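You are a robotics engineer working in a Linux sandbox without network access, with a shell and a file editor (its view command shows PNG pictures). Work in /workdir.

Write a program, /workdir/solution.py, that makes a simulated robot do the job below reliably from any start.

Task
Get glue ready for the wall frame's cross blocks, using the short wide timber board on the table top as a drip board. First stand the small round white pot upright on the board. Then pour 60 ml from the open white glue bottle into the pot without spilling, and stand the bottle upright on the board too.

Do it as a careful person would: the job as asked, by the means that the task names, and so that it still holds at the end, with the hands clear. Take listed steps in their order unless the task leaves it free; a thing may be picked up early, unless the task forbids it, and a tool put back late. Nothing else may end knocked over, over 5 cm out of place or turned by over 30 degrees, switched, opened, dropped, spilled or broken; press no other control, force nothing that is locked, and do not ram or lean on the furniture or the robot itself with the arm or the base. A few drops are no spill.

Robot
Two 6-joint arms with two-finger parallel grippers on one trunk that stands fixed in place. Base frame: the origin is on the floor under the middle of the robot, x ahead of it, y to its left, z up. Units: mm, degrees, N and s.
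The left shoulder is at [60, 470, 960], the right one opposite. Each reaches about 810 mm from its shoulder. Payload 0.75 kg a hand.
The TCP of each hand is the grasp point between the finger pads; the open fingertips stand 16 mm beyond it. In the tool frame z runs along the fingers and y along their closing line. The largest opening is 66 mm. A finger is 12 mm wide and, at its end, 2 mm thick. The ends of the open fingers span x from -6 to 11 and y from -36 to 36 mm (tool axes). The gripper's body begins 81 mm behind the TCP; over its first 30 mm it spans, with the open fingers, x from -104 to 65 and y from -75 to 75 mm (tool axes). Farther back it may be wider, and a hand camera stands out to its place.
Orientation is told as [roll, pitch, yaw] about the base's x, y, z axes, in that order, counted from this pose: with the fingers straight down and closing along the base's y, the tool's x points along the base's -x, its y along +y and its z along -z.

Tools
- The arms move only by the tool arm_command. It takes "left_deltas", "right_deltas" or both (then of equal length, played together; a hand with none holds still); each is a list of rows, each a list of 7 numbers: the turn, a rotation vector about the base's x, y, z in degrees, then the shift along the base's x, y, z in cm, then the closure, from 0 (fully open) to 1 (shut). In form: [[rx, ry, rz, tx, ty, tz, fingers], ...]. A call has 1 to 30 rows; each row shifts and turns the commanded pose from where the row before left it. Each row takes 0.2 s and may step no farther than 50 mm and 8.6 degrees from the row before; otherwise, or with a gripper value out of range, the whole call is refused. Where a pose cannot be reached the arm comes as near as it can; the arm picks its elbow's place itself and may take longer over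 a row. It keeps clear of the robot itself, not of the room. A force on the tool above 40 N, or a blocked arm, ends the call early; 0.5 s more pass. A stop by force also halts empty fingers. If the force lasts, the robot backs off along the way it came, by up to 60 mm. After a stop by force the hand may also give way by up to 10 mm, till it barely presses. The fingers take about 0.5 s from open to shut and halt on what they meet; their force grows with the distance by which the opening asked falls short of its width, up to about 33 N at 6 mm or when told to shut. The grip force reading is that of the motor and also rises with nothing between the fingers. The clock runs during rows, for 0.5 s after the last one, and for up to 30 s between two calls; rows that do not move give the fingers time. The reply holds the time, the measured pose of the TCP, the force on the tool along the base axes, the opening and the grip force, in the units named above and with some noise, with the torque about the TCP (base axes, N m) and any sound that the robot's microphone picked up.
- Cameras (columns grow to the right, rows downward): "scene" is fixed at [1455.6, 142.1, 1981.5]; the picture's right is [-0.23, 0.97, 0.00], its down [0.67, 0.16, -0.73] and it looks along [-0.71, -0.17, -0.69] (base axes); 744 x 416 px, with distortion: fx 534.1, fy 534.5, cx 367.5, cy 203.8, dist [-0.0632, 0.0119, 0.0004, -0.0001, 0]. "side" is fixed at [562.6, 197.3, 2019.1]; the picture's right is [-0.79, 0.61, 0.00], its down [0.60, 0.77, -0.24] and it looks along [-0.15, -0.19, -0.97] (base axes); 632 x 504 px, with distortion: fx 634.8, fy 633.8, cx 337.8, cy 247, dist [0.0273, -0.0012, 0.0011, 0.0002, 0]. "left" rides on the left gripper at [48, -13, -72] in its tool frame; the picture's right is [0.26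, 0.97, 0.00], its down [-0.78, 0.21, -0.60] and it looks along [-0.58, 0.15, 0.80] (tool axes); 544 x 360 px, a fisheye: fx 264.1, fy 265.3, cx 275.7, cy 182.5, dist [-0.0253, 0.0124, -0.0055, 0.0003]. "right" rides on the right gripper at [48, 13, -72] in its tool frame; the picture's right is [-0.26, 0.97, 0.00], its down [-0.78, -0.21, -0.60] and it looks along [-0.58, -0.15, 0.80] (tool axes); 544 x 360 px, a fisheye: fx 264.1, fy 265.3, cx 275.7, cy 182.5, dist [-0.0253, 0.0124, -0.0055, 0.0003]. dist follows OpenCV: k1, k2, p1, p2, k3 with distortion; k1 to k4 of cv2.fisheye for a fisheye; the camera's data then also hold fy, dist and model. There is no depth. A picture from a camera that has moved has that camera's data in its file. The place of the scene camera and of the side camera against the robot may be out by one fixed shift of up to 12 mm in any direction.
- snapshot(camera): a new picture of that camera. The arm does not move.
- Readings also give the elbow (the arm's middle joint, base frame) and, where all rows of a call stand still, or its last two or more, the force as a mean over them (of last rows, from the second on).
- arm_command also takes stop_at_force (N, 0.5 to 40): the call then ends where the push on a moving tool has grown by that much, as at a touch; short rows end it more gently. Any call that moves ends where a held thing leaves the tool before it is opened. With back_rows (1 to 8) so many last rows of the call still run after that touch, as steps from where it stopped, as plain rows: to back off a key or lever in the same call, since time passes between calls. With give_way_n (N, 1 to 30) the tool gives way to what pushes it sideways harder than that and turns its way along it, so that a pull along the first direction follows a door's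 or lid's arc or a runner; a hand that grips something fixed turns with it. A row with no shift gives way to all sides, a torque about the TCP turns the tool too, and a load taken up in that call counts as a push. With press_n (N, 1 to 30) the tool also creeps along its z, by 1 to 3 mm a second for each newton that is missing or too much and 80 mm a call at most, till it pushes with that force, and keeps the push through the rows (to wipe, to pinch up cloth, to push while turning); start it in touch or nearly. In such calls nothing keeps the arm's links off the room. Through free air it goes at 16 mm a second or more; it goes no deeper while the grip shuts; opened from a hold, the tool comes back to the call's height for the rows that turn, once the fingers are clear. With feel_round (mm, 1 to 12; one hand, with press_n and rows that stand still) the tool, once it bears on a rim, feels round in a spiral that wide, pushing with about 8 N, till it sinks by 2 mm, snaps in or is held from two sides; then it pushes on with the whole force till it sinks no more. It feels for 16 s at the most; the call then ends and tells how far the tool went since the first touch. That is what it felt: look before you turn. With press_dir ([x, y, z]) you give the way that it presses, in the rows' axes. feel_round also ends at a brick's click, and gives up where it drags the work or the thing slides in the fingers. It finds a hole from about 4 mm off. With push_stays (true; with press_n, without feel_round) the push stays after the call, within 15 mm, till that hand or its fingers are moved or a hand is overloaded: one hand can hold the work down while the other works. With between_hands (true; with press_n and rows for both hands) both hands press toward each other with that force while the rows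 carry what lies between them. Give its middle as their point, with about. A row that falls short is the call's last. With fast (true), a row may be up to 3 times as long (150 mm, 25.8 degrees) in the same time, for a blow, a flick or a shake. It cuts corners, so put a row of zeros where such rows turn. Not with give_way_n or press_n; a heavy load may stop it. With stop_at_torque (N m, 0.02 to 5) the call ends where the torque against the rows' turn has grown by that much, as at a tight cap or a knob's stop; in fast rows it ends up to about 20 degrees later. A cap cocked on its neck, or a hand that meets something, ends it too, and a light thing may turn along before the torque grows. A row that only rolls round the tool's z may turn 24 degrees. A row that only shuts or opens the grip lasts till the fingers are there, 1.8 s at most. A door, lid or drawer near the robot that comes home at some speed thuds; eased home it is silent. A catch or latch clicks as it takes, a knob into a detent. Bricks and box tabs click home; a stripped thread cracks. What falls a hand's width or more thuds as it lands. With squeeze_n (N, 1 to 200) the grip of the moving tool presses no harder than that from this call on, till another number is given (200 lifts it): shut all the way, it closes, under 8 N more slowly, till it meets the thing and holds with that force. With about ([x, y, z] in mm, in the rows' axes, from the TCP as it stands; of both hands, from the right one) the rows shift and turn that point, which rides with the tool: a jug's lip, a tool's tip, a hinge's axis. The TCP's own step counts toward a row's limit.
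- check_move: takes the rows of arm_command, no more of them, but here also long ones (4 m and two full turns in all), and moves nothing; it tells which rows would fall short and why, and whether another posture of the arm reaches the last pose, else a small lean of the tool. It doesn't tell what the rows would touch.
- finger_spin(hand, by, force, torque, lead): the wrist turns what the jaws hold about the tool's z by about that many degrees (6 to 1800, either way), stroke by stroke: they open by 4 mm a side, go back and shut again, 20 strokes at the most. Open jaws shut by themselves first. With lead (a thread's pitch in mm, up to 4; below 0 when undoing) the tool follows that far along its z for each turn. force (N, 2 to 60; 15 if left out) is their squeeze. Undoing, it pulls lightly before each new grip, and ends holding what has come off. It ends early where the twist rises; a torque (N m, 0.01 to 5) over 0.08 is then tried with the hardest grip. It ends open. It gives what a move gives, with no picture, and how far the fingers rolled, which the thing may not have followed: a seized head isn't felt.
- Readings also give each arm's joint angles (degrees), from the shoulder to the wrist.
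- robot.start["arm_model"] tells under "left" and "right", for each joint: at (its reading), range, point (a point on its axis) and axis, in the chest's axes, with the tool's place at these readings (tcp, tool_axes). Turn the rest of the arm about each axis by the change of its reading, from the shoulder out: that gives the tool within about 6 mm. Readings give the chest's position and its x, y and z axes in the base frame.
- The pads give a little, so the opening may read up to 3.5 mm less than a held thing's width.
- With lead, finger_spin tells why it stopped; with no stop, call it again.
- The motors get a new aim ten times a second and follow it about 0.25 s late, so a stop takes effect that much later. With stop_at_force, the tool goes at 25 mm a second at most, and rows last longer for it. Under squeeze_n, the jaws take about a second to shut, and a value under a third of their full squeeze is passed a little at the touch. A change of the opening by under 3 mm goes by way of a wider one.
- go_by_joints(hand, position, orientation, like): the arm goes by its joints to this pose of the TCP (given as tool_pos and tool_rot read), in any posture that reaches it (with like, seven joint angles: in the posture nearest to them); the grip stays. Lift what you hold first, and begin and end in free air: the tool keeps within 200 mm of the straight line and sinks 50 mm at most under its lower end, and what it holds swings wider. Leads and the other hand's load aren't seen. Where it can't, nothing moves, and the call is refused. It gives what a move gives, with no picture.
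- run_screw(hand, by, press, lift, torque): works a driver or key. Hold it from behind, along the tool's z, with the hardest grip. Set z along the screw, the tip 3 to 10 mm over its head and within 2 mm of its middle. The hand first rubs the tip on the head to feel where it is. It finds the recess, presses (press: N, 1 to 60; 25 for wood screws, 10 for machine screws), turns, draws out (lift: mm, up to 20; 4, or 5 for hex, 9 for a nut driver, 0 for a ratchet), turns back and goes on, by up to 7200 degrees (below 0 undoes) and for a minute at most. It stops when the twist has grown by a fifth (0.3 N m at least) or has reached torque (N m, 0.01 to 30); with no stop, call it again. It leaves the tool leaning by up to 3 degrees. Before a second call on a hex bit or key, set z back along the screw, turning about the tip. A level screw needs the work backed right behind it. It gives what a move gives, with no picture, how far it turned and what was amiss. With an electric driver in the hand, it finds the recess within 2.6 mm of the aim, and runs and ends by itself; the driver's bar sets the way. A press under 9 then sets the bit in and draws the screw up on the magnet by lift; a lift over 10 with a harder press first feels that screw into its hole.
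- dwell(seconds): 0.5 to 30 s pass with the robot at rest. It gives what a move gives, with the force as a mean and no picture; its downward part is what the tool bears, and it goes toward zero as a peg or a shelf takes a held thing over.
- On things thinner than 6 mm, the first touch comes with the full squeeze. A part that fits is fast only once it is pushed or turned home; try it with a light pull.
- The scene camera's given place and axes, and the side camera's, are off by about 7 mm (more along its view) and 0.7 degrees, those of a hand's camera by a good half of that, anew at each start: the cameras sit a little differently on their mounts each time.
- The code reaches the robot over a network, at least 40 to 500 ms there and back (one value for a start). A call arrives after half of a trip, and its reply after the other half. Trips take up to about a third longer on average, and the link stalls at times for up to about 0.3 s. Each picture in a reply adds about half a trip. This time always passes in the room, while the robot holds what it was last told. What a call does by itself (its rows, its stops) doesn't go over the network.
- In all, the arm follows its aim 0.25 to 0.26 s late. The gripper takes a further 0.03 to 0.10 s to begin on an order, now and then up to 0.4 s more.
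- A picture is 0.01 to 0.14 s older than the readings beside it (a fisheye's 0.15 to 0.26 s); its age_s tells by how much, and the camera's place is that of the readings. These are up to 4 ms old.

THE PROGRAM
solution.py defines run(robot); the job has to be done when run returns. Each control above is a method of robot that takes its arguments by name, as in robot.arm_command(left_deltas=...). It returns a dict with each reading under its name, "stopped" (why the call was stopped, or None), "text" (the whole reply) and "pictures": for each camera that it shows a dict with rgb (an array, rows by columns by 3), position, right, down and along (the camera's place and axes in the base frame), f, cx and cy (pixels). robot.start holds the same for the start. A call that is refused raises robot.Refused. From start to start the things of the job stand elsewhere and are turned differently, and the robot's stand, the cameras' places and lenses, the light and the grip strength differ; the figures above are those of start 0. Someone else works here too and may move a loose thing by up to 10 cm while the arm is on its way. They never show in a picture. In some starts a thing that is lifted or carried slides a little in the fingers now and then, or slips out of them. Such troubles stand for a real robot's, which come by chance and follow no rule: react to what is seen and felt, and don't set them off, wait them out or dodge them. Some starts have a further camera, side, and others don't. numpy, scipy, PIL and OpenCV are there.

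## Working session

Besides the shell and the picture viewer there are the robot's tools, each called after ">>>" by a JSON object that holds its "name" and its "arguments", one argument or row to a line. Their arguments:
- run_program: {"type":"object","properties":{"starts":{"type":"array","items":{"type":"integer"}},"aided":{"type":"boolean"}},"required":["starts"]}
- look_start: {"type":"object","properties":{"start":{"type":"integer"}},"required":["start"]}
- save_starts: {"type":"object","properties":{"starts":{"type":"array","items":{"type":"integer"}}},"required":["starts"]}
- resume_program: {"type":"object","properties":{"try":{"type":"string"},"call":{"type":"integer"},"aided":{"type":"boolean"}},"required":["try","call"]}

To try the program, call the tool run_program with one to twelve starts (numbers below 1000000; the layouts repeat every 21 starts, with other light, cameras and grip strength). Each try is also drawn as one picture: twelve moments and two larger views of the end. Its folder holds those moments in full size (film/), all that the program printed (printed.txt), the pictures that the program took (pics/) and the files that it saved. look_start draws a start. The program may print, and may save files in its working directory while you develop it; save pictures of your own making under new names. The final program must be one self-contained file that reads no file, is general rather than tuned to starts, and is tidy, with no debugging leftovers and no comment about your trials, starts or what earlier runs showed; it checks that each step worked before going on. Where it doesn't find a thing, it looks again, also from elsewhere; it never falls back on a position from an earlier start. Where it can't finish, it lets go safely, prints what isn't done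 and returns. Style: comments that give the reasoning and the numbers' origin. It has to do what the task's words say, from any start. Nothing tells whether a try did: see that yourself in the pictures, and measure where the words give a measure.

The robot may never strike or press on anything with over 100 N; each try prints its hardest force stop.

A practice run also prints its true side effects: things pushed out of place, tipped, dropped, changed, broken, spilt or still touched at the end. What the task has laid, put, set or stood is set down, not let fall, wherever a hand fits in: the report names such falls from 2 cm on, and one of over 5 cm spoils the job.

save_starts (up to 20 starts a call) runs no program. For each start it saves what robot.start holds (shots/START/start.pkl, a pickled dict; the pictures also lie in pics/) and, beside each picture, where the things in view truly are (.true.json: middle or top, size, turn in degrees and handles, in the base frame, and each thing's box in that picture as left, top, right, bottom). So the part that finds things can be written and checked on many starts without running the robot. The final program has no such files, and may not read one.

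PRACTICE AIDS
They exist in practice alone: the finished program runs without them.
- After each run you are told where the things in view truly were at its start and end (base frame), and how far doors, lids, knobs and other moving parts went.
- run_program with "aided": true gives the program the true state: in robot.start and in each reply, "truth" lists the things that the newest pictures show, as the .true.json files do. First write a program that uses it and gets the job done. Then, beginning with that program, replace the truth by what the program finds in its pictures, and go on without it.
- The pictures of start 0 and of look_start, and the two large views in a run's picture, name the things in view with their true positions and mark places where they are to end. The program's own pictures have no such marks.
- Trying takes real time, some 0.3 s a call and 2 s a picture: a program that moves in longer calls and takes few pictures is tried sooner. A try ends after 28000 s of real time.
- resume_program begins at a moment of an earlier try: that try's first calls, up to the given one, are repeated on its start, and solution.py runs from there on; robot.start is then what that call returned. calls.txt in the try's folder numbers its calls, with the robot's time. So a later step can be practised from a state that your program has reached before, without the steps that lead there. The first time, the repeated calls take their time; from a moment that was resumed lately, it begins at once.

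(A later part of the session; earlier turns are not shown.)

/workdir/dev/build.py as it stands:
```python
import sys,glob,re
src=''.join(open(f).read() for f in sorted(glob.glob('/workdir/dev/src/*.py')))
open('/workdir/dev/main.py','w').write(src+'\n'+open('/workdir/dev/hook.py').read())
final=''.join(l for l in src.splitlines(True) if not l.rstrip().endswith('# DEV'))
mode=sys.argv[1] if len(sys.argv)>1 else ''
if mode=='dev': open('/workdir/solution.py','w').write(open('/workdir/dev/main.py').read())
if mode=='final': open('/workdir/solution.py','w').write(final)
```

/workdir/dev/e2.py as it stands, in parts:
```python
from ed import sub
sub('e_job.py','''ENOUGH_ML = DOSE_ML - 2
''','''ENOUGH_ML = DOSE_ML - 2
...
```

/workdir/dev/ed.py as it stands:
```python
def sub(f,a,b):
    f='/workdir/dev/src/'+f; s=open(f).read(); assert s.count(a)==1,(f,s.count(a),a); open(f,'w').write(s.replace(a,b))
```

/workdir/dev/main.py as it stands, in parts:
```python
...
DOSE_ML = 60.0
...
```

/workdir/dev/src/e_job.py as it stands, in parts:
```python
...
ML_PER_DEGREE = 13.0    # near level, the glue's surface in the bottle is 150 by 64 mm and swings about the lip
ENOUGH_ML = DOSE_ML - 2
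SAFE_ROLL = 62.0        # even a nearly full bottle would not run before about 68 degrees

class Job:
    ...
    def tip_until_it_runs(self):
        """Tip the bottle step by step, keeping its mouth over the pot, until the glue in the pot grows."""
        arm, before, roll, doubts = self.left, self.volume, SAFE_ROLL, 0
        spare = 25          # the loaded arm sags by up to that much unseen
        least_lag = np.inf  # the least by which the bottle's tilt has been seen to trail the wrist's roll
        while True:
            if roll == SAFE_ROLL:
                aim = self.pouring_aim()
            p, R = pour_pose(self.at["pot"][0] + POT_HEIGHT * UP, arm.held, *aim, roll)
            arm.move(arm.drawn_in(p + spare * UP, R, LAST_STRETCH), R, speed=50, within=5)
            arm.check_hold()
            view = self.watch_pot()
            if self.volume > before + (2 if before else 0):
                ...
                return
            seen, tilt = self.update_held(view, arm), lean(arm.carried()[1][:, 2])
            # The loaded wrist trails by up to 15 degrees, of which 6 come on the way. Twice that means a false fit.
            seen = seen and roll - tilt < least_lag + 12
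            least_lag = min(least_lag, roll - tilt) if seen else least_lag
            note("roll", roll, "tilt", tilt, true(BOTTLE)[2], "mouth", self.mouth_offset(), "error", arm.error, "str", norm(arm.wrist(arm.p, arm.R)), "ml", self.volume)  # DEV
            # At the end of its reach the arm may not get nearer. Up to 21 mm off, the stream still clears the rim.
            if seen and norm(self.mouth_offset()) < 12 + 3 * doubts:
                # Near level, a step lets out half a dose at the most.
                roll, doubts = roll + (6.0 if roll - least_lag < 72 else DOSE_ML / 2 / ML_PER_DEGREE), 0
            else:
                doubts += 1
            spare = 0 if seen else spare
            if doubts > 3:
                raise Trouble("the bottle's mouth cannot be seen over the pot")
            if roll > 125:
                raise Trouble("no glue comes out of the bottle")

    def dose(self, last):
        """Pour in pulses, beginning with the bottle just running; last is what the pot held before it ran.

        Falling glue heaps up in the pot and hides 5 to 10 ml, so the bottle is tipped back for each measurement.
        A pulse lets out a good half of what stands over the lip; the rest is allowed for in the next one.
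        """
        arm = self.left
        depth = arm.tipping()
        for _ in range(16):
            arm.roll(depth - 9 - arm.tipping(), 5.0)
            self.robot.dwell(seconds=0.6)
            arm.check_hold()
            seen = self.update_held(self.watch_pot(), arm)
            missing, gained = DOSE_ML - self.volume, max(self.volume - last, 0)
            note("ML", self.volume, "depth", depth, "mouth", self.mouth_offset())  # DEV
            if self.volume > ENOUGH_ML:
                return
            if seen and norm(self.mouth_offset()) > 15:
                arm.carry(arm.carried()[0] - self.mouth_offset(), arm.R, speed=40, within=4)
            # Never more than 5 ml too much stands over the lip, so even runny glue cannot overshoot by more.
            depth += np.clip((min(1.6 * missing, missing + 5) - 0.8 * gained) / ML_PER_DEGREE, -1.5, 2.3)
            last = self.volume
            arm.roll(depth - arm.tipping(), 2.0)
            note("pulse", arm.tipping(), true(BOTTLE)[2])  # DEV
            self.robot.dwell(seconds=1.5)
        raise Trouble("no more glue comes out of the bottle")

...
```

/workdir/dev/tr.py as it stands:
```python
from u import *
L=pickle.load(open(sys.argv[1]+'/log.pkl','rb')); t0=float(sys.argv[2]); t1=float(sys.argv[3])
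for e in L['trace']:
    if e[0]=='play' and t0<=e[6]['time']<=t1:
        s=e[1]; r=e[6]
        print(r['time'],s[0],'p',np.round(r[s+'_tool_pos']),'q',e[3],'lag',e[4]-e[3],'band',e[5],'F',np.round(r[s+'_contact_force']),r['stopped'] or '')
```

```bash
cd /workdir/runs && for r in 045_* 044_* 043_* 037_* 030_*; do [ -f $r/notes.txt ] && echo "$r: $(grep -E 'runs at| ML |pulse' $r/notes.txt | awk '/runs at/{printf "[run %s true %s ml %.0f] ",$4,$5,$7} / ML /{printf "%.1f@%.1f ",$3,$5} /pulse/{printf "(%.1f/%s) ",$3,$4}')"; done; sed -n '/^def pot_inside/,$p' ../dev/src/b_vision.py; grep -h STOP 045_start209/notes.txt | cut -c1-330
```

```text
045_start200: [run 87.85 true 87 ml 11] 21.6@88.1 (89.7/89) 41.3@90.1 (90.7/89) 53.0@90.7 (90.7/89) 58.7@90.9 
045_start201: [run 90.15 true 87 ml 1] 19.3@90.8 (93.1/89) 46.0@93.1 (92.2/87) 45.4@92.9 (94.2/87) 45.8@94.4 (96.2/89) 48.4@95.8 (97.0/89) 54.4@97.0 (97.1/90) 59.6@97.3 
045_start202: [run 87.85 true 87 ml 1] 21.5@88.8 (91.1/89) 51.4@90.8 (90.1/88) 51.5@90.0 (91.1/89) 58.1@91.0 
045_start203: [run 90.15 true 87 ml 8] 21.0@90.3 (92.8/90) 52.5@92.4 (91.5/88) 52.0@91.4 (92.4/89) 56.8@92.4 (92.3/89) 57.4@92.5 (92.7/90) 64.7@92.8 
045_start204: [run 87.85 true 87 ml 1] 17.6@87.9 (90.1/89) 44.7@90.2 (90.2/89) 53.2@90.1 (90.2/89) 53.6@90.4 (91.6/91) 67.4@91.1 
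045_start205: [run 96.15 true 84 ml 1] 1.0@96.1 (98.6/87) 23.9@98.4 (100.5/88) 41.0@100.1 (101.2/89) 50.0@100.9 (101.2/89) 53.9@101.5 (101.7/89) 55.1@102.0 (103.0/90) 66.1@102.6 
045_start206: [run 91.54 true 87 ml 1] 13.8@92.2 (94.5/89) 43.9@94.5 (94.3/89) 49.6@94.2 (95.1/90) 58.0@95.1 
045_start207: [run 91.54 true 86 ml 1] 2.7@92.0 (93.9/88) 35.6@94.3 (94.8/89) 46.2@94.5 (95.4/89) 56.0@95.3 (95.4/89) 61.6@95.2 
045_start208: [run 98.46 true 86 ml 1] 6.1@98.8 (101.3/88) 33.5@101.1 (102.2/89) 46.9@101.8 (102.3/89) 52.9@102.4 (102.5/89) 52.9@102.9 (104.3/90) 63.7@103.8 
045_start209: [run 98.46 true 85 ml 1] 11.7@98.5 (100.7/87) 27.2@100.8 (102.9/89) 44.8@102.8 (103.7/89) 53.8@103.3 (103.9/89) 57.0@103.5 (104.0/89) 60.8@103.7 
045_start210: [run 102.15 true 85 ml 1] 9.1@102.4 (104.8/87) 27.9@104.7 (107.0/88) 44.8@106.4 (107.0/88) 48.9@106.9 (107.3/88) 52.2@107.9 (109.0/90) 61.4@108.6 
045_start211: [run 93.85 true 86 ml 1] 13.1@94.2 (96.9/89) 42.5@96.5 (96.6/88) 48.4@96.5 (97.7/89) 56.1@97.4 (97.2/89) 55.7@97.4 (97.9/89) 61.5@97.9 
044_start133: [run 93.85 true 86 ml 1] 12.2@94.1 (96.8/88) 41.7@96.4 (96.4/88) 46.4@96.4 (97.0/89) 52.7@97.5 (98.2/89) 60.2@98.0 
044_start51: [run 84.15 true 88 ml 7] 23.0@84.2 (86.7/90) 54.5@86.0 (84.9/88) 53.9@84.8 (85.6/89) 56.5@85.5 (86.2/90) 61.4@85.8 
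043_start135: [run 83.23 true 86 ml 5] 17.2@83.4 (86.0/88) 37.1@85.7 (86.3/89) 47.6@86.6 (88.0/90) 62.0@87.3 
037_start135: [run 83.23 true 86 ml 1] 9.0@83.2 (85.2/88) 30.7@85.5 (86.8/89) 49.0@86.8 (86.7/89) 52.7@86.9 (87.7/90) 61.4@87.6 
030_start51: [run 84.15 true 88 ml 1] 19.1@84.4 (87.1/90) 52.2@86.7 (85.5/89) 52.8@85.7 (86.8/90) 61.6@86.5 
030_start56: [run 87.85 true 86 ml 1] 10.2@87.8 (90.2/87) 24.4@90.1 (92.4/89) 43.7@92.4 (92.5/89) 51.2@92.8 (92.8/89) 58.4@93.4 
030_start58: [run 98.46 true 87 ml 1] 17.2@98.3 (101.0/89) 46.2@100.6 (100.3/89) 48.7@100.2 (101.6/90) 57.1@101.3 (101.6/90) 60.2@101.2 
030_start59: [run 91.54 true 85 ml 1] 12.6@91.5 (93.9/88) 32.9@93.8 (94.8/88) 44.0@95.0 (96.3/90) 59.0@95.9 
030_start60: [run 91.54 true 86 ml 1] 1.0@91.5 (93.9/88) 36.4@93.8 (94.0/88) 42.9@93.9 (94.3/89) 51.8@95.2 (95.8/90) 60.7@95.7 
030_start61: [run 96.15 true 86 ml 1] 13.6@96.8 (99.6/89) 40.3@99.1 (99.7/89) 46.8@99.4 (100.9/90) 56.5@100.4 (100.0/89) 58.1@100.2 
030_start62: [run 102.15 true 87 ml 1] 16.9@102.4 (105.3/89) 43.7@104.7 (104.4/88) 47.4@104.7 (105.9/89) 54.9@105.9 (106.4/90) 61.9@106.0 
def pot_inside(z):
    """Radius of the pot's inner wall at a height over its foot."""
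    return np.interp(z, [POT_FLOOR, POT_HEIGHT], [POT_FLOOR_RADIUS, POT_RIM - POT_WALL])


def glue_volume(view, foot):
    """Millilitres in the pot that stands at foot, from where the cream glue meets its white far wall."""
    toward = heading(bearing(foot - view.eye) + np.linspace(-60, 60, 41))
    # Each track runs from the middle of the floor to the wall, and up it. Negative heights stand for the floor.
    height = np.arange(-25.0, POT_HEIGHT - 3, 0.25)
    z = np.maximum(height, POT_FLOOR)
    radius = pot_inside(z) + np.minimum(height - POT_FLOOR, 0)
    uv = view.project(foot + toward[:, None] * radius[:, None] + z[:, None] * UP)
    hue = view.sample(view.layers, uv)[..., 1]
    hue -= np.median(hue[:, height > POT_HEIGHT - 10])
    glue = np.percentile(hue, 90)
    if glue < 0.1:          # glue is about 0.25 yellower than the wall
        return 0.0
    # The edge is where the most glue lies below and the least above.
    edge = np.mean(np.sort(height[np.cumsum(hue - glue / 2, axis=1).argmax(1)])[10:-10]) - 0.6
    if edge < POT_FLOOR:    # a puddle that has not reached the wall: too little to measure
        return 1.0
    low, high = pot_inside(POT_FLOOR), pot_inside(edge)
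    return max(math.pi * (edge - POT_FLOOR) * (low**2 + low * high + high**2) / 3000, 1.0)


[72] STOP right stopped in row 3 (right hand): the force on the tool passed its limit at 40 N (the readings are from after the stop); the commanded pose is now the measured one [ 514.2   75.4 1024.6] [-7.5, -8.3, -3.9] [ 47.3  56.7  28.6   8.4  48.1 -12.4]
[74] STOP right stopped in row 2 (right hand): the force on the tool passed its limit at 40 N (the readings are from after the stop); the commanded pose is now the measured one [ 512.5   75.7 1025.9] [-19.0, -21.2, -9.2] [ 47.3  56.2  29.2   9.   47.8 -13. ]
```

```bash
cd /workdir/dev && cat > q1.py <<'EOF'
import glob,re,numpy as np
from scipy.optimize import least_squares
np.set_printoptions(precision=1,suppress=True,linewidth=200)
def load(pats):
    runs=[]
    for f in sorted(sum((glob.glob(f'../runs/{p}/notes.txt') for p in pats),[])):
        seq=[];V=None;pul=None;n=0
        for l in open(f):
            w=l.split()
            if len(w)>2 and w[1]=='runs': n+=1
            if n!=1 or len(w)<3: continue
            if w[1]=='pulse': pul=float(w[2])
            if w[1]=='ML':
                v=float(w[2]); d=float(w[4])
                if pul is not None: seq.append((V,v,pul,d))
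                V=v;pul=None
        if len(seq)>=3: runs.append((f.split('/')[2],np.array(seq)))
    return runs
if __name__=='__main__':
    runs=load(['02[5-9]*','03*','04*'])
    print(len(runs))
    e=np.concatenate([s[:,2]-s[:,3] for _,s in runs]); print('angle err',e.mean().round(2),e.std().round(2),np.percentile(e,[1,10,50,90,99]))
    def gain(E,a,n):    # dE/dt=-a*(E/20)^n*20
        E=np.maximum(E,0).copy(); E0=E.copy()
        for _ in range(40): E=np.maximum(E-a*20*(E/20)**n/40,0)
        return E0-E
    for n in (1,1.25,1.5,2):
        def res(x):
            k=x[0]; out=[]
            for i,(_,s) in enumerate(runs):
                out.append(gain(k*(s[:,2]-x[2+i])-s[:,0],np.exp(x[1]),n)-(s[:,1]-s[:,0]))
            return np.concatenate(out)
        x0=np.r_[13,0.3,[s[-1,2]-62/13 for _,s in runs]]
        r=least_squares(res,x0,loss='soft_l1',f_scale=2); rr=res(r.x)
        print(n,'k',r.x[0].round(2),'a',np.exp(r.x[1]).round(2),'cost',round(r.cost),'mad',np.median(abs(rr)).round(2),np.percentile(rr,[1,10,50,90,99]),gain(np.array([3,5,10,20,40.]),np.exp(r.x[1]),n))
    f=np.array([s[-1,1] for _,s in runs]); print(f.mean(),f.std(),np.sort(f))
EOF
python3 q1.py; python3 tr.py ../runs/045_start204 150 200 | grep " l p" | cut -c1-190 | tail -14
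```

```text
35
angle err 0.09 0.31 [-0.7 -0.3  0.1  0.5  0.7]
1 k 8.57 a 1.27 cost 136 mad 0.73 [-4.1 -1.7  0.1  1.3  3. ] [ 2.2  3.6  7.2 14.5 29. ]
1.25 k 8.6 a 1.13 cost 134 mad 0.73 [-3.6 -1.7  0.1  1.3  2.7] [ 1.4  2.6  5.8 12.7 27.7]
1.5 k 8.65 a 0.97 cost 136 mad 0.73 [-3.6 -1.7  0.1  1.5  2.7] [ 0.9  1.8  4.5 11.  26.2]
2 k 8.73 a 0.64 cost 141 mad 0.81 [-3.5 -1.7  0.2  1.8  2.9] [ 0.3  0.7  2.4  7.9 22.7]
60.69914285714285 2.1724000834213255 [58.  58.1 58.1 58.4 58.6 58.7 58.8 58.9 59.  59.  59.  59.3 59.6 59.6 59.6 59.8 60.2 60.2 60.7 60.8 61.4 61.4 61.4 61.5 61.6 61.6 61.8 61.8 61.8 61.9 62.  63.7 64.7 66.1 67.4]
151.7 l p [ 639.   -2. 1020.] q [-47.   63.7  34.1  83.6  30.5  -4.5] lag [ 0.2 -2.7 -0.9  0.2 -0.2  0.3] band [ 1.  -0.5 -1.  -0.5 -0.6  0.6] F [-1. -2. -6.] 
153.9 l p [ 640.   -2. 1023.] q [-47.   63.8  33.3  82.6  30.9  -1.9] lag [ 0.2 -2.5 -0.9 -0.1  0.1  0.7] band [ 1.  -0.4 -0.9 -1.   0.3  1. ] F [-6.  5. -5.] 
156.2 l p [ 641.   -2. 1025.] q [-46.8  63.8  32.9  81.4  30.6   1.9] lag [ 0.1 -1.9 -0.9  0.4 -0.3  0. ] band [ 0.2  0.2 -0.9  0.6 -0.8 -0.8] F [-12.  12.  -4.] 
158.2 l p [ 641.   -2. 1027.] q [-46.8  63.7  32.6  81.1  30.4  -6.3] lag [ 0.1 -1.8 -0.6  0.7 -0.1 -0.8] band [ 0.2  0.2 -0.4  1.  -0.2 -1. ] F [-11.  11.  -3.] 
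162.5 l p [ 641.   -2. 1028.] q [-46.7  63.7  32.6  81.1  30.3   4.7] lag [ 0.  -1.8 -0.6  0.7  0.  -0.1] band [-0.3  0.3 -0.3  1.   0.1  1. ] F [-1. -1. -2.] 
165.8 l p [ 642.   -2. 1029.] q [-46.7  63.7  32.5  81.4  30.3  -4.3] lag [ 0.  -1.9 -0.5  0.4  0.  -0.7] band [-0.5  0.2 -0.1  0.1  0.1 -0.8] F [-4.  5. -3.] 
170.0 l p [ 642.   -2. 1029.] q [-46.7  63.7  32.5  81.2  30.3   4.8] lag [ 0.  -1.8 -0.5  0.6  0.  -0.4] band [-0.6  0.3 -0.1  0.7  0.1  0.1] F [-2.  1. -2.] 
173.3 l p [ 642.   -2. 1030.] q [-46.7  63.7  32.3  81.3  30.4  -4.4] lag [ 0.  -1.9 -0.3  0.5 -0.1 -0.7] band [-0.4  0.2  0.2  0.4 -0.2 -0.8] F [-6.  7. -2.] 
177.3 l p [ 642.   -2. 1032.] q [-46.7  63.7  32.2  81.6  30.5   4.5] lag [ 0.  -1.9 -0.2  0.2 -0.2  0.2] band [-0.3  0.2  0.5 -0.4 -0.5  1. ] F [ 0. -0. -2.] 
180.6 l p [ 642.   -2. 1030.] q [-46.7  63.8  32.2  81.2  30.4  -4.3] lag [ 0.  -1.9 -0.2  0.6 -0.1 -0.5] band [-0.4  0.2  0.5  0.7 -0.2 -1. ] F [ 6. -8. -1.] 
184.8 l p [ 642.   -2. 1030.] q [-46.7  63.8  32.2  81.2  30.3   6.2] lag [ 0.  -1.9 -0.2  0.6  0.  -0.1] band [-0.4  0.2  0.5  0.7  0.1  0. ] F [ 1. -1. -2.] 
188.1 l p [ 642.   -2. 1030.] q [-46.7  63.8  32.2  81.4  30.4  -3.4] lag [ 0.  -1.9 -0.2  0.4 -0.1 -0.4] band [-0.4  0.2  0.4  0.1 -0.2 -0.7] F [-2.  4. -2.] 
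191.9 l p [ 642.   -2. 1030.] q [-46.7  63.8  32.2  81.3  30.4 -23.8] lag [ 0.  -1.9 -0.2  0.5 -0.1 -0.4] band [-0.4  0.2  0.4  0.4 -0.2 -0.7] F [ 1. -1. -1.] 
196.8 l p [ 610.   42. 1072.] q [-45.9  47.2  54.3  89.5  29.1 -94.7] lag [ 0.1 -3.2 -0.1  0.9  0.1 -1.2] band [ 0.2 -1.   0.7  1.   0.2 -1. ] F [ 15. -17.  -6.] 
```

```bash
cd /workdir/dev && cat > q2.py <<'EOF'
import numpy as np
np.set_printoptions(precision=1,suppress=True,linewidth=200)
def sim(ctrl,N=3000,seed=0,enough=58):
    g=np.random.default_rng(seed); out=[];ns=[];Em=[]
    for _ in range(N):
        k=g.uniform(7.5,12); a=g.uniform(0.35,0.75); n=g.uniform(1,1.6); rtt=g.uniform(.05,.6); delay=g.uniform(0,.3)
        def gain(E,T):
            E=E0=max(E,0); T=max(T-delay,0)
            for _ in range(12): E=max(E-a*20*(E/20)**n*T/12,0)
            return E0-E
        E=g.uniform(3,32); V=gain(E,g.uniform(1.5,3)); depth=reached=E/k; last=0; st={}; em=0
        for i in range(20):
            v=V+g.normal(0,.45) if V>5 else 1
            if v>enough: break
            depth,dw=ctrl(60-v,max(v-last,0),depth,reached,st); last=v
            reached=depth+g.normal(.09,.31); true=reached+g.normal(0,.2)
            em=max(em,k*true-V)
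            V+=gain(k*true-V,0.6+rtt+(dw+rtt if dw else 0))
        out.append(V); ns.append(i); Em.append(em)
    out=np.array(out); return f'mean {out.mean():.1f} sd {out.std():.2f} pct {np.percentile(out,[1,10,50,90,99,99.9])} pulses {np.mean(ns):.1f} max {max(ns)} Emax {np.percentile(Em,[50,99])}'
def A(m,g,d,r,st): return d+np.clip((min(1.6*m,m+5)-.8*g)/13,-1.5,2.3),1.5
def B(m,g,d,r,st): return r+np.clip((min(1.6*m,m+5)-.8*g)/13,-1.5,2.3),1.5
def C(m,g,d,r,st): return d+np.clip((min(1.6*m,m+5)-.8*g)/13,-1.5,2.3),(1.5 if m>15 else 0)
def D(m,g,d,r,st): return r+np.clip((min(1.6*m,m+5)-.8*g)/13,-1.5,2.3),(1.5 if m>15 else 0)
def mk(c,h,thr,ref):
    return lambda m,g,d,r,st:((r if ref else d)+np.clip((c*m-h*g)/13,-1.5,2.3),(1.5 if m>thr else 0))
if __name__=='__main__':
    for n,f in (('A',A),('B',B),('C',C),('D',D)): print(n,sim(f))
    for c,h,thr,ref in ((1,.5,15,1),(1,.5,15,0),(1,.5,99,1),(1,.5,99,0),(1.2,.6,99,1),(1.5,1,99,1),(1,0,99,1),(1,.3,20,1),(1,0,20,1)): print(c,h,thr,ref,sim(mk(c,h,thr,ref),enough=58.5))
EOF
python3 q2.py
```

```text
A mean 61.0 sd 2.54 pct [57.5 58.4 60.4 64.4 69.1 73.9] pulses 4.5 max 9 Emax [30.8 45.4]
B mean 60.7 sd 2.24 pct [57.5 58.3 60.2 63.7 67.8 70.5] pulses 4.3 max 8 Emax [30.4 44.5]
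C mean 59.9 sd 1.59 pct [57.4 58.2 59.6 62.  65.2 67.6] pulses 5.2 max 9 Emax [30.6 45.9]
D mean 60.0 sd 1.59 pct [57.5 58.2 59.8 62.2 64.4 67.2] pulses 5.0 max 12 Emax [30.3 44.3]
1 0.5 15 1 mean 60.1 sd 1.39 pct [58.  58.6 59.9 62.  64.4 66.8] pulses 5.7 max 17 Emax [30.4 44.1]
1 0.5 15 0 mean 60.0 sd 1.25 pct [57.9 58.6 59.7 61.6 63.9 65.3] pulses 6.0 max 13 Emax [30.7 45.3]
1 0.5 99 1 mean 61.7 sd 2.16 pct [58.3 59.1 61.4 64.7 67.3 68.8] pulses 4.4 max 7 Emax [42.9 68.1]
1 0.5 99 0 mean 61.3 sd 1.96 pct [58.2 59.  61.1 64.1 66.7 68.1] pulses 4.6 max 7 Emax [42.3 66.4]
1.2 0.6 99 1 mean 61.8 sd 2.18 pct [58.2 59.2 61.5 64.9 67.6 69. ] pulses 4.2 max 8 Emax [44.4 72.2]
1.5 1 99 1 mean 61.2 sd 1.89 pct [58.1 58.9 60.9 63.8 66.4 67.7] pulses 4.3 max 8 Emax [45.1 72.2]
1 0 99 1 mean 64.0 sd 3.22 pct [58.5 59.7 63.9 68.4 71.6 74.5] pulses 3.9 max 7 Emax [45.5 73. ]
1 0.3 20 1 mean 60.5 sd 1.52 pct [58.  58.7 60.2 62.6 64.7 66.1] pulses 4.9 max 12 Emax [31.4 44.8]
1 0 20 1 mean 60.9 sd 1.84 pct [58.1 58.8 60.6 63.4 66.3 68.8] pulses 3.9 max 8 Emax [32.  46.8]
```

```bash
cd /workdir/dev && python3 - <<'EOF'
from ed import sub
sub('e_job.py','''ENOUGH_ML = DOSE_ML - 2
''','''ENOUGH_ML = DOSE_ML - 4  # tipping the bottle anew would add more than twice what is missing
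''')
sub('e_job.py','''        spare = 25          # the loaded arm sags by up to that much unseen
''','''        step = max(DOSE_ML - before, 12) / 2 / ML_PER_DEGREE    # near level, it lets out half of what is missing
        spare = 25          # the loaded arm sags by up to that much unseen
''')
sub('e_job.py','''                # Near level, a step lets out half a dose at the most.
                roll, doubts = roll + (6.0 if roll - least_lag < 72 else DOSE_ML / 2 / ML_PER_DEGREE), 0
''','''                roll, doubts = roll + (6.0 if roll - least_lag < 72 else step), 0
''')
sub('e_job.py','''        A pulse lets out a good half of what stands over the lip; the rest is allowed for in the next one.
''','''        A pulse of 2.5 s lets out three quarters of what stands over the lip; the rest is allowed for in the next one.
        The wrist comes to rest up to 0.6 degrees off, which is 6 ml, so the last pulses are kept under a second.
''')
sub('e_job.py','for _ in range(16):','for _ in range(25):')
sub('e_job.py','''            if self.volume > ENOUGH_ML:
                return
            if seen and''','''            if missing < 1.5:       # half of what a short pulse gives
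                return
            if seen and''')
sub('e_job.py','''            # Never more than 5 ml too much stands over the lip, so even runny glue cannot overshoot by more.
            depth += np.clip((min(1.6 * missing, missing + 5) - 0.8 * gained) / ML_PER_DEGREE, -1.5, 2.3)
''','''            depth += np.clip((missing - gained / 2) / ML_PER_DEGREE, -1.5, 2.3)     # deeper, the stream would jet
''')
sub('e_job.py','''            self.robot.dwell(seconds=1.5)
''','''            if missing > 15:
                self.robot.dwell(seconds=1.5)
''')
EOF
python3 build.py dev; awk 'length>120' src/*.py | grep -v "# DEV"; sed -n 1,10p src/e_job.py
```

```text
# ---------------------------------------------------------------- the job

# Search merit and fit quality: true finds score about 0.3 to 0.5 in both, look-alikes 0.2 at most.
GOOD_MERIT, GOOD_FIT, SURE_FIT = 0.14, 0.22, 0.37
TURNED_OVER = 1.7       # spread of a search after the wrist has turned over, which can reverse the hand's errors
BOARD_Z = BENCH_Z + BOARD_SIZE[2]
ML_PER_DEGREE = 13.0    # near level, the glue's surface in the bottle is 150 by 64 mm and swings about the lip
ENOUGH_ML = DOSE_ML - 4  # tipping the bottle anew would add more than twice what is missing
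SAFE_ROLL = 62.0        # even a nearly full bottle would not run before about 68 degrees
```

>>> {"name": "run_program", "arguments": {
  "starts": [212,213,214,215,216,217,218,219,220,221,222,223],
  "aided": true
}}

```text
start 212: the program ran to its end; ended at 289 s after 167 calls; force stops 0; side effects: none; picture: runs/046_start212/film.png
truly, at the start (base frame, mm): glue pot middle [588.0, -177.0, 923.0], turned -85.0 degrees; dusty timber offcut middle [527.0, 65.0, 919.0], turned 98.0 degrees; glue bottle middle [593.0, 402.0, 984.0], turned -72.0 degrees
truly, at the end (base frame, mm): glue pot middle [533.0, 19.0, 961.0], turned -100.0 degrees; dusty timber offcut middle [527.0, 65.0, 919.0], turned 98.0 degrees; glue bottle middle [508.0, 136.0, 1022.0], turned -17.0 degrees
truly, parts that move: clamp screw turns from 0 (shut) to 5400 (open) degrees: 0 at the start, 0 to 0 on the way, 0 at the end; clamp pad slides from 0 (shut) to 60 (open) mm: 0 at the start, 0 to 0 on the way, 0 at the end
Done: pot and bottle stand on the board, with 59 ml of glue in the pot.

start 213: the program ran to its end; ended at 359 s after 227 calls; force stops 0; side effects: none; picture: runs/046_start213/film.png
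truly, at the start (base frame, mm): glue pot middle [535.0, -322.0, 923.0], turned -22.0 degrees; dusty timber offcut middle [556.0, -82.0, 919.0], turned 1.0 degrees; glue bottle middle [591.0, 192.0, 984.0], turned -28.0 degrees
truly, at the end (base frame, mm): glue pot middle [571.0, -98.0, 961.0], turned 48.0 degrees; dusty timber offcut middle [556.0, -82.0, 919.0], turned 1.0 degrees; glue bottle middle [474.0, -103.0, 1022.0], turned -33.0 degrees
truly, parts that move: clamp screw turns from 0 (shut) to 5400 (open) degrees: 0 at the start, 0 to 0 on the way, 0 at the end; clamp pad slides from 0 (shut) to 60 (open) mm: 0 at the start, 0 to 0 on the way, 0 at the end
Trouble: the pot is not where it was.
Trouble: the bottle has slid in the fingers.
Done: pot and bottle stand on the board, with 59 ml of glue in the pot.

start 214: the program ran to its end; ended at 254 s after 179 calls; force stops 0; side effects: none; picture: runs/046_start214/film.png
truly, at the start (base frame, mm): glue pot middle [595.0, -335.0, 923.0], turned -48.0 degrees; dusty timber offcut middle [595.0, 101.0, 919.0], turned -163.0 degrees; glue bottle middle [615.0, 271.0, 984.0], turned -170.0 degrees
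truly, at the end (base frame, mm): glue pot middle [519.0, 59.0, 961.0], turned 25.0 degrees; dusty timber offcut middle [595.0, 101.0, 919.0], turned -163.0 degrees; glue bottle middle [664.0, 121.0, 1022.0], turned 145.0 degrees
truly, parts that move: clamp screw turns from 0 (shut) to 5400 (open) degrees: 0 at the start, 0 to 0 on the way, 0 at the end; clamp pad slides from 0 (shut) to 60 (open) mm: 0 at the start, 0 to 0 on the way, 0 at the end
Done: pot and bottle stand on the board, with 61 ml of glue in the pot.

start 215: the program ran to its end; ended at 227 s after 156 calls; force stops 0; side effects: none; picture: runs/046_start215/film.png
truly, at the start (base frame, mm): glue pot middle [693.0, -114.0, 923.0], turned -175.0 degrees; dusty timber offcut middle [540.0, 72.0, 919.0], turned -90.0 degrees; glue bottle middle [571.0, 257.0, 984.0], turned -83.0 degrees
truly, at the end (base frame, mm): glue pot middle [538.0, 23.0, 961.0], turned -162.0 degrees; dusty timber offcut middle [540.0, 72.0, 919.0], turned -90.0 degrees; glue bottle middle [547.0, 140.0, 1022.0], turned -15.0 degrees
truly, parts that move: clamp screw turns from 0 (shut) to 5400 (open) degrees: 0 at the start, 0 to 0 on the way, 0 at the end; clamp pad slides from 0 (shut) to 60 (open) mm: 0 at the start, 0 to 0 on the way, 0 at the end
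Done: pot and bottle stand on the board, with 59 ml of glue in the pot.

start 216: the program ran to its end; ended at 217 s after 153 calls; force stops 0; side effects: none; picture: runs/046_start216/film.png
truly, at the start (base frame, mm): glue pot middle [536.0, -396.0, 923.0], turned 151.0 degrees; dusty timber offcut middle [463.0, -222.0, 919.0], turned 3.0 degrees; glue bottle middle [523.0, 10.0, 984.0], turned 130.0 degrees; glue bottle cap middle [550.0, -100.0, 908.0], turned -90.0 degrees
truly, at the end (base frame, mm): glue pot middle [385.0, -203.0, 961.0], turned 174.0 degrees; dusty timber offcut middle [463.0, -222.0, 919.0], turned 3.0 degrees; glue bottle middle [465.0, -202.0, 1022.0], turned 109.0 degrees
truly, parts that move: clamp screw turns from 0 (shut) to 5400 (open) degrees: 0 at the start, 0 to 0 on the way, 0 at the end
Done: pot and bottle stand on the board, with 59 ml of glue in the pot.

start 217: the program ran to its end; ended at 253 s after 178 calls; force stops 0; side effects: none; picture: runs/046_start217/film.png
truly, at the start (base frame, mm): glue pot middle [510.0, -261.0, 923.0], turned 148.0 degrees; dusty timber offcut middle [568.0, -67.0, 919.0], turned -155.0 degrees; glue bottle middle [584.0, 279.0, 984.0], turned -62.0 degrees
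truly, at the end (base frame, mm): glue pot middle [511.0, -84.0, 961.0], turned 162.0 degrees; dusty timber offcut middle [568.0, -67.0, 919.0], turned -155.0 degrees; glue bottle middle [608.0, -35.0, 1022.0], turned -50.0 degrees
truly, parts that move: clamp screw turns from 0 (shut) to 5400 (open) degrees: 0 at the start, 0 to 0 on the way, 0 at the end; clamp pad slides from 0 (shut) to 60 (open) mm: 0 at the start, 0 to 0 on the way, 0 at the end
Done: pot and bottle stand on the board, with 61 ml of glue in the pot.

start 218: the program ran to its end; ended at 225 s after 163 calls; force stops 0; side effects: none; picture: runs/046_start218/film.png
truly, at the start (base frame, mm): glue pot middle [624.0, -229.0, 923.0], turned -114.0 degrees; dusty timber offcut middle [540.0, -19.0, 919.0], turned -90.0 degrees; glue bottle middle [579.0, 229.0, 984.0], turned 81.0 degrees
truly, at the end (base frame, mm): glue pot middle [535.0, -51.0, 961.0], turned -111.0 degrees; dusty timber offcut middle [540.0, -19.0, 919.0], turned -90.0 degrees; glue bottle middle [546.0, 54.0, 1022.0], turned 156.0 degrees
truly, parts that move: clamp screw turns from 0 (shut) to 5400 (open) degrees: 0 at the start, 0 to 0 on the way, 0 at the end; clamp pad slides from 0 (shut) to 60 (open) mm: 0 at the start, 0 to 0 on the way, 0 at the end
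Done: pot and bottle stand on the board, with 59 ml of glue in the pot.

start 219: the program ran to its end; ended at 222 s after 148 calls; force stops 0; side effects: none; picture: runs/046_start219/film.png
truly, at the start (base frame, mm): glue pot middle [670.0, -285.0, 923.0], turned -16.0 degrees; dusty timber offcut middle [670.0, -62.0, 919.0], turned 21.0 degrees; glue bottle middle [617.0, 288.0, 984.0], turned -153.0 degrees
truly, at the end (base frame, mm): glue pot middle [586.0, -77.0, 961.0], turned -21.0 degrees; dusty timber offcut middle [670.0, -62.0, 919.0], turned 21.0 degrees; glue bottle middle [662.0, -40.0, 1022.0], turned 129.0 degrees
truly, parts that move: clamp screw turns from 0 (shut) to 5400 (open) degrees: 0 at the start, 0 to 0 on the way, 0 at the end; clamp pad slides from 0 (shut) to 60 (open) mm: 0 at the start, 0 to 0 on the way, 0 at the end
Done: pot and bottle stand on the board, with 59 ml of glue in the pot.

start 220: the program ran to its end; ended at 263 s after 176 calls; force stops 0; side effects: none; picture: runs/046_start220/film.png
truly, at the start (base frame, mm): glue pot middle [599.0, -259.0, 923.0], turned -3.0 degrees; dusty timber offcut middle [645.0, 58.0, 919.0], turned -169.0 degrees; glue bottle middle [590.0, 232.0, 984.0], turned 28.0 degrees
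truly, at the end (base frame, mm): glue pot middle [559.0, 18.0, 961.0], turned -8.0 degrees; dusty timber offcut middle [645.0, 58.0, 919.0], turned -169.0 degrees; glue bottle middle [657.0, 73.0, 1022.0], turned -32.0 degrees
truly, parts that move: clamp screw turns from 0 (shut) to 5400 (open) degrees: 0 at the start, 0 to 0 on the way, 0 at the end; clamp pad slides from 0 (shut) to 60 (open) mm: 0 at the start, 0 to 0 on the way, 0 at the end
Done: pot and bottle stand on the board, with 60 ml of glue in the pot.

start 221: the program ran to its end; ended at 239 s after 157 calls; force stops 0; side effects: none; picture: runs/046_start221/film.png
truly, at the start (base frame, mm): glue pot middle [639.0, -244.0, 923.0], turned -88.0 degrees; dusty timber offcut middle [537.0, 76.0, 919.0], turned 89.0 degrees; glue bottle middle [521.0, 363.0, 984.0], turned -38.0 degrees
truly, at the end (base frame, mm): glue pot middle [534.0, 15.0, 961.0], turned -71.0 degrees; dusty timber offcut middle [537.0, 76.0, 919.0], turned 89.0 degrees; glue bottle middle [542.0, 130.0, 1022.0], turned -20.0 degrees
truly, parts that move: clamp screw turns from 0 (shut) to 5400 (open) degrees: 0 at the start, 0 to 0 on the way, 0 at the end; clamp pad slides from 0 (shut) to 60 (open) mm: 0 at the start, 0 to 0 on the way, 0 at the end
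Done: pot and bottle stand on the board, with 59 ml of glue in the pot.

start 222: the program ran to its end; ended at 282 s after 184 calls; force stops 0; side effects: none; picture: runs/046_start222/film.png
truly, at the start (base frame, mm): glue pot middle [580.0, -164.0, 923.0], turned -70.0 degrees; dusty timber offcut middle [509.0, 163.0, 919.0], turned -95.0 degrees; glue bottle middle [673.0, 341.0, 984.0], turned 117.0 degrees
truly, at the end (base frame, mm): glue pot middle [497.0, 96.0, 961.0], turned -49.0 degrees; dusty timber offcut middle [509.0, 163.0, 919.0], turned -96.0 degrees; glue bottle middle [522.0, 208.0, 1022.0], turned 167.0 degrees
truly, parts that move: clamp screw turns from 0 (shut) to 5400 (open) degrees: 0 at the start, 0 to 0 on the way, 0 at the end; clamp pad slides from 0 (shut) to 60 (open) mm: 0 at the start, 0 to 0 on the way, 0 at the end
Trouble: the pot is not where it was.
Done: pot and bottle stand on the board, with 61 ml of glue in the pot.

start 223: the program ran to its end; ended at 271 s after 187 calls; force stops 0; side effects: none; picture: runs/046_start223/film.png
truly, at the start (base frame, mm): glue pot middle [503.0, -254.0, 923.0], turned 56.0 degrees; dusty timber offcut middle [584.0, -85.0, 919.0], turned -169.0 degrees; glue bottle middle [662.0, 256.0, 984.0], turned 147.0 degrees
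truly, at the end (base frame, mm): glue pot middle [512.0, -84.0, 961.0], turned 70.0 degrees; dusty timber offcut middle [584.0, -85.0, 919.0], turned -169.0 degrees; glue bottle middle [605.0, -53.0, 1022.0], turned 122.0 degrees
truly, parts that move: clamp screw turns from 0 (shut) to 5400 (open) degrees: 0 at the start, 0 to 0 on the way, 0 at the end; clamp pad slides from 0 (shut) to 60 (open) mm: 0 at the start, 0 to 0 on the way, 0 at the end
Trouble: the pot is not where it was.
Done: pot and bottle stand on the board, with 60 ml of glue in the pot.
```

```bash
cd /workdir/runs && cat > ../dev/ml.sh <<'EOF'
cd /workdir/runs; for r in $@; do [ -f $r/notes.txt ] && echo "$r: $(grep -E 'runs at| ML |pulse' $r/notes.txt | awk '/runs at/{printf "[%s ml %.0f] ",$5,$7} / ML /{printf "%.1f ",$3} /pulse/{printf "(%.1f) ",$3}')"; done
EOF
bash ../dev/ml.sh 046_*; grep -h "STANDS" 04[56]*/notes.txt | awk '{printf "%s %.0f/%.0f; ",$3,$5,$8}'; echo; grep -c "hop refused\|miss " 04[56]*/notes.txt | grep -v ":0"; grep -h "touch at" 04[56]*/notes.txt | awk '{printf "%.0f/%.0f ",$4,$5}'
```

```text
046_start212: [85 ml 1] 1.1 (99.0) 23.2 (100.7) 40.0 (102.0) 50.3 (101.9) 52.1 (102.6) 54.3 (103.0) 57.8 (103.0) 58.6 
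046_start213: [86 ml 1] 1.0 (97.2) 38.4 (96.5) 43.0 (98.6) 57.7 (97.3) 57.2 (97.9) 58.0 (97.8) 58.0 (98.8) 57.9 (98.4) 58.6 
046_start214: [85 ml 1] 1.0 (103.6) 32.6 (104.8) 43.5 (105.2) 43.5 (106.0) 47.6 (107.5) 51.0 (107.8) 53.2 (108.3) 55.6 (108.5) 57.9 (109.2) 61.2 
046_start215: [86 ml 1] 11.4 (94.1) 31.7 (95.2) 47.1 (96.1) 49.0 (97.1) 53.5 (97.3) 58.5 (96.8) 58.6 
046_start216: [87 ml 14] 21.9 (90.6) 46.9 (90.4) 48.2 (91.3) 49.7 (91.9) 54.6 (92.7) 59.4 
046_start217: [85 ml 1] 11.3 (96.5) 33.9 (97.8) 47.0 (98.4) 49.3 (98.5) 50.9 (99.3) 54.4 (99.9) 58.0 (99.9) 61.2 
046_start218: [86 ml 1] 15.8 (94.1) 39.7 (93.7) 44.8 (95.2) 57.0 (95.2) 57.6 (95.5) 57.6 (95.2) 58.3 (95.3) 58.9 
046_start219: [88 ml 1] 22.1 (87.6) 41.8 (89.0) 59.1 
046_start220: [86 ml 1] 12.1 (93.8) 33.8 (95.1) 48.3 (95.3) 48.7 (95.8) 51.0 (96.6) 54.8 (97.0) 56.8 (97.0) 60.2 
046_start221: [87 ml 13] 20.5 (91.1) 53.4 (90.0) 53.1 (90.1) 54.0 (91.2) 56.2 (91.1) 58.1 (91.0) 59.0 
046_start222: [86 ml 1] 11.5 (93.6) 33.6 (95.3) 46.3 (95.4) 49.3 (96.3) 51.6 (96.5) 55.0 (97.0) 58.4 (97.2) 60.6 
046_start223: [86 ml 6] 18.6 (90.2) 43.9 (89.9) 48.1 (90.9) 49.7 (92.0) 56.6 (91.5) 56.4 (92.0) 58.5 (91.8) 60.5 
pot 33/70; bottle 35/66; pot 26/63; bottle 35/65; pot 20/55; bottle 19/53; pot 21/57; bottle 20/51; pot 16/50; bottle 3/37; pot 21/57; bottle 35/66; pot 25/59; bottle 21/52; pot 18/55; bottle 8/39; pot 16/54; bottle 36/68; pot 10/46; bottle 37/65; pot 4/41; bottle 28/63; pot 28/63; bottle 21/50; pot 33/70; bottle 29/61; pot 22/56; pot 19/56; bottle 23/50; pot 14/50; bottle 32/63; pot 32/68; bottle 31/63; pot 12/47; bottle 15/50; pot 26/61; bottle 23/58; pot 30/65; bottle 31/62; pot 13/51; bottle 12/47; pot 9/43; bottle 26/58; pot 32/68; bottle 35/66; pot 29/65; bottle 31/62; pot 20/55; bottle 9/43; 
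-5/9 -1/14 -4/7 4/9 -11/10 3/10 -7/6 2/8 0/8 7/6 -6/14 3/9 -4/9 7/10 -6/10 3/9 -5/11 -2/15 3/8 3/8 -6/13 1/9 -1/7 2/15 -6/7 8/8 -1/9 68/6 -0/8 2/10 2/7 -6/7 0/10 -8/11 0/8 -7/14 2/8 -12/7 2/8 -4/9 7/10 -0/10 -1/7 -5/9 2/7 -6/9 3/8 -7/10 3/8 
```

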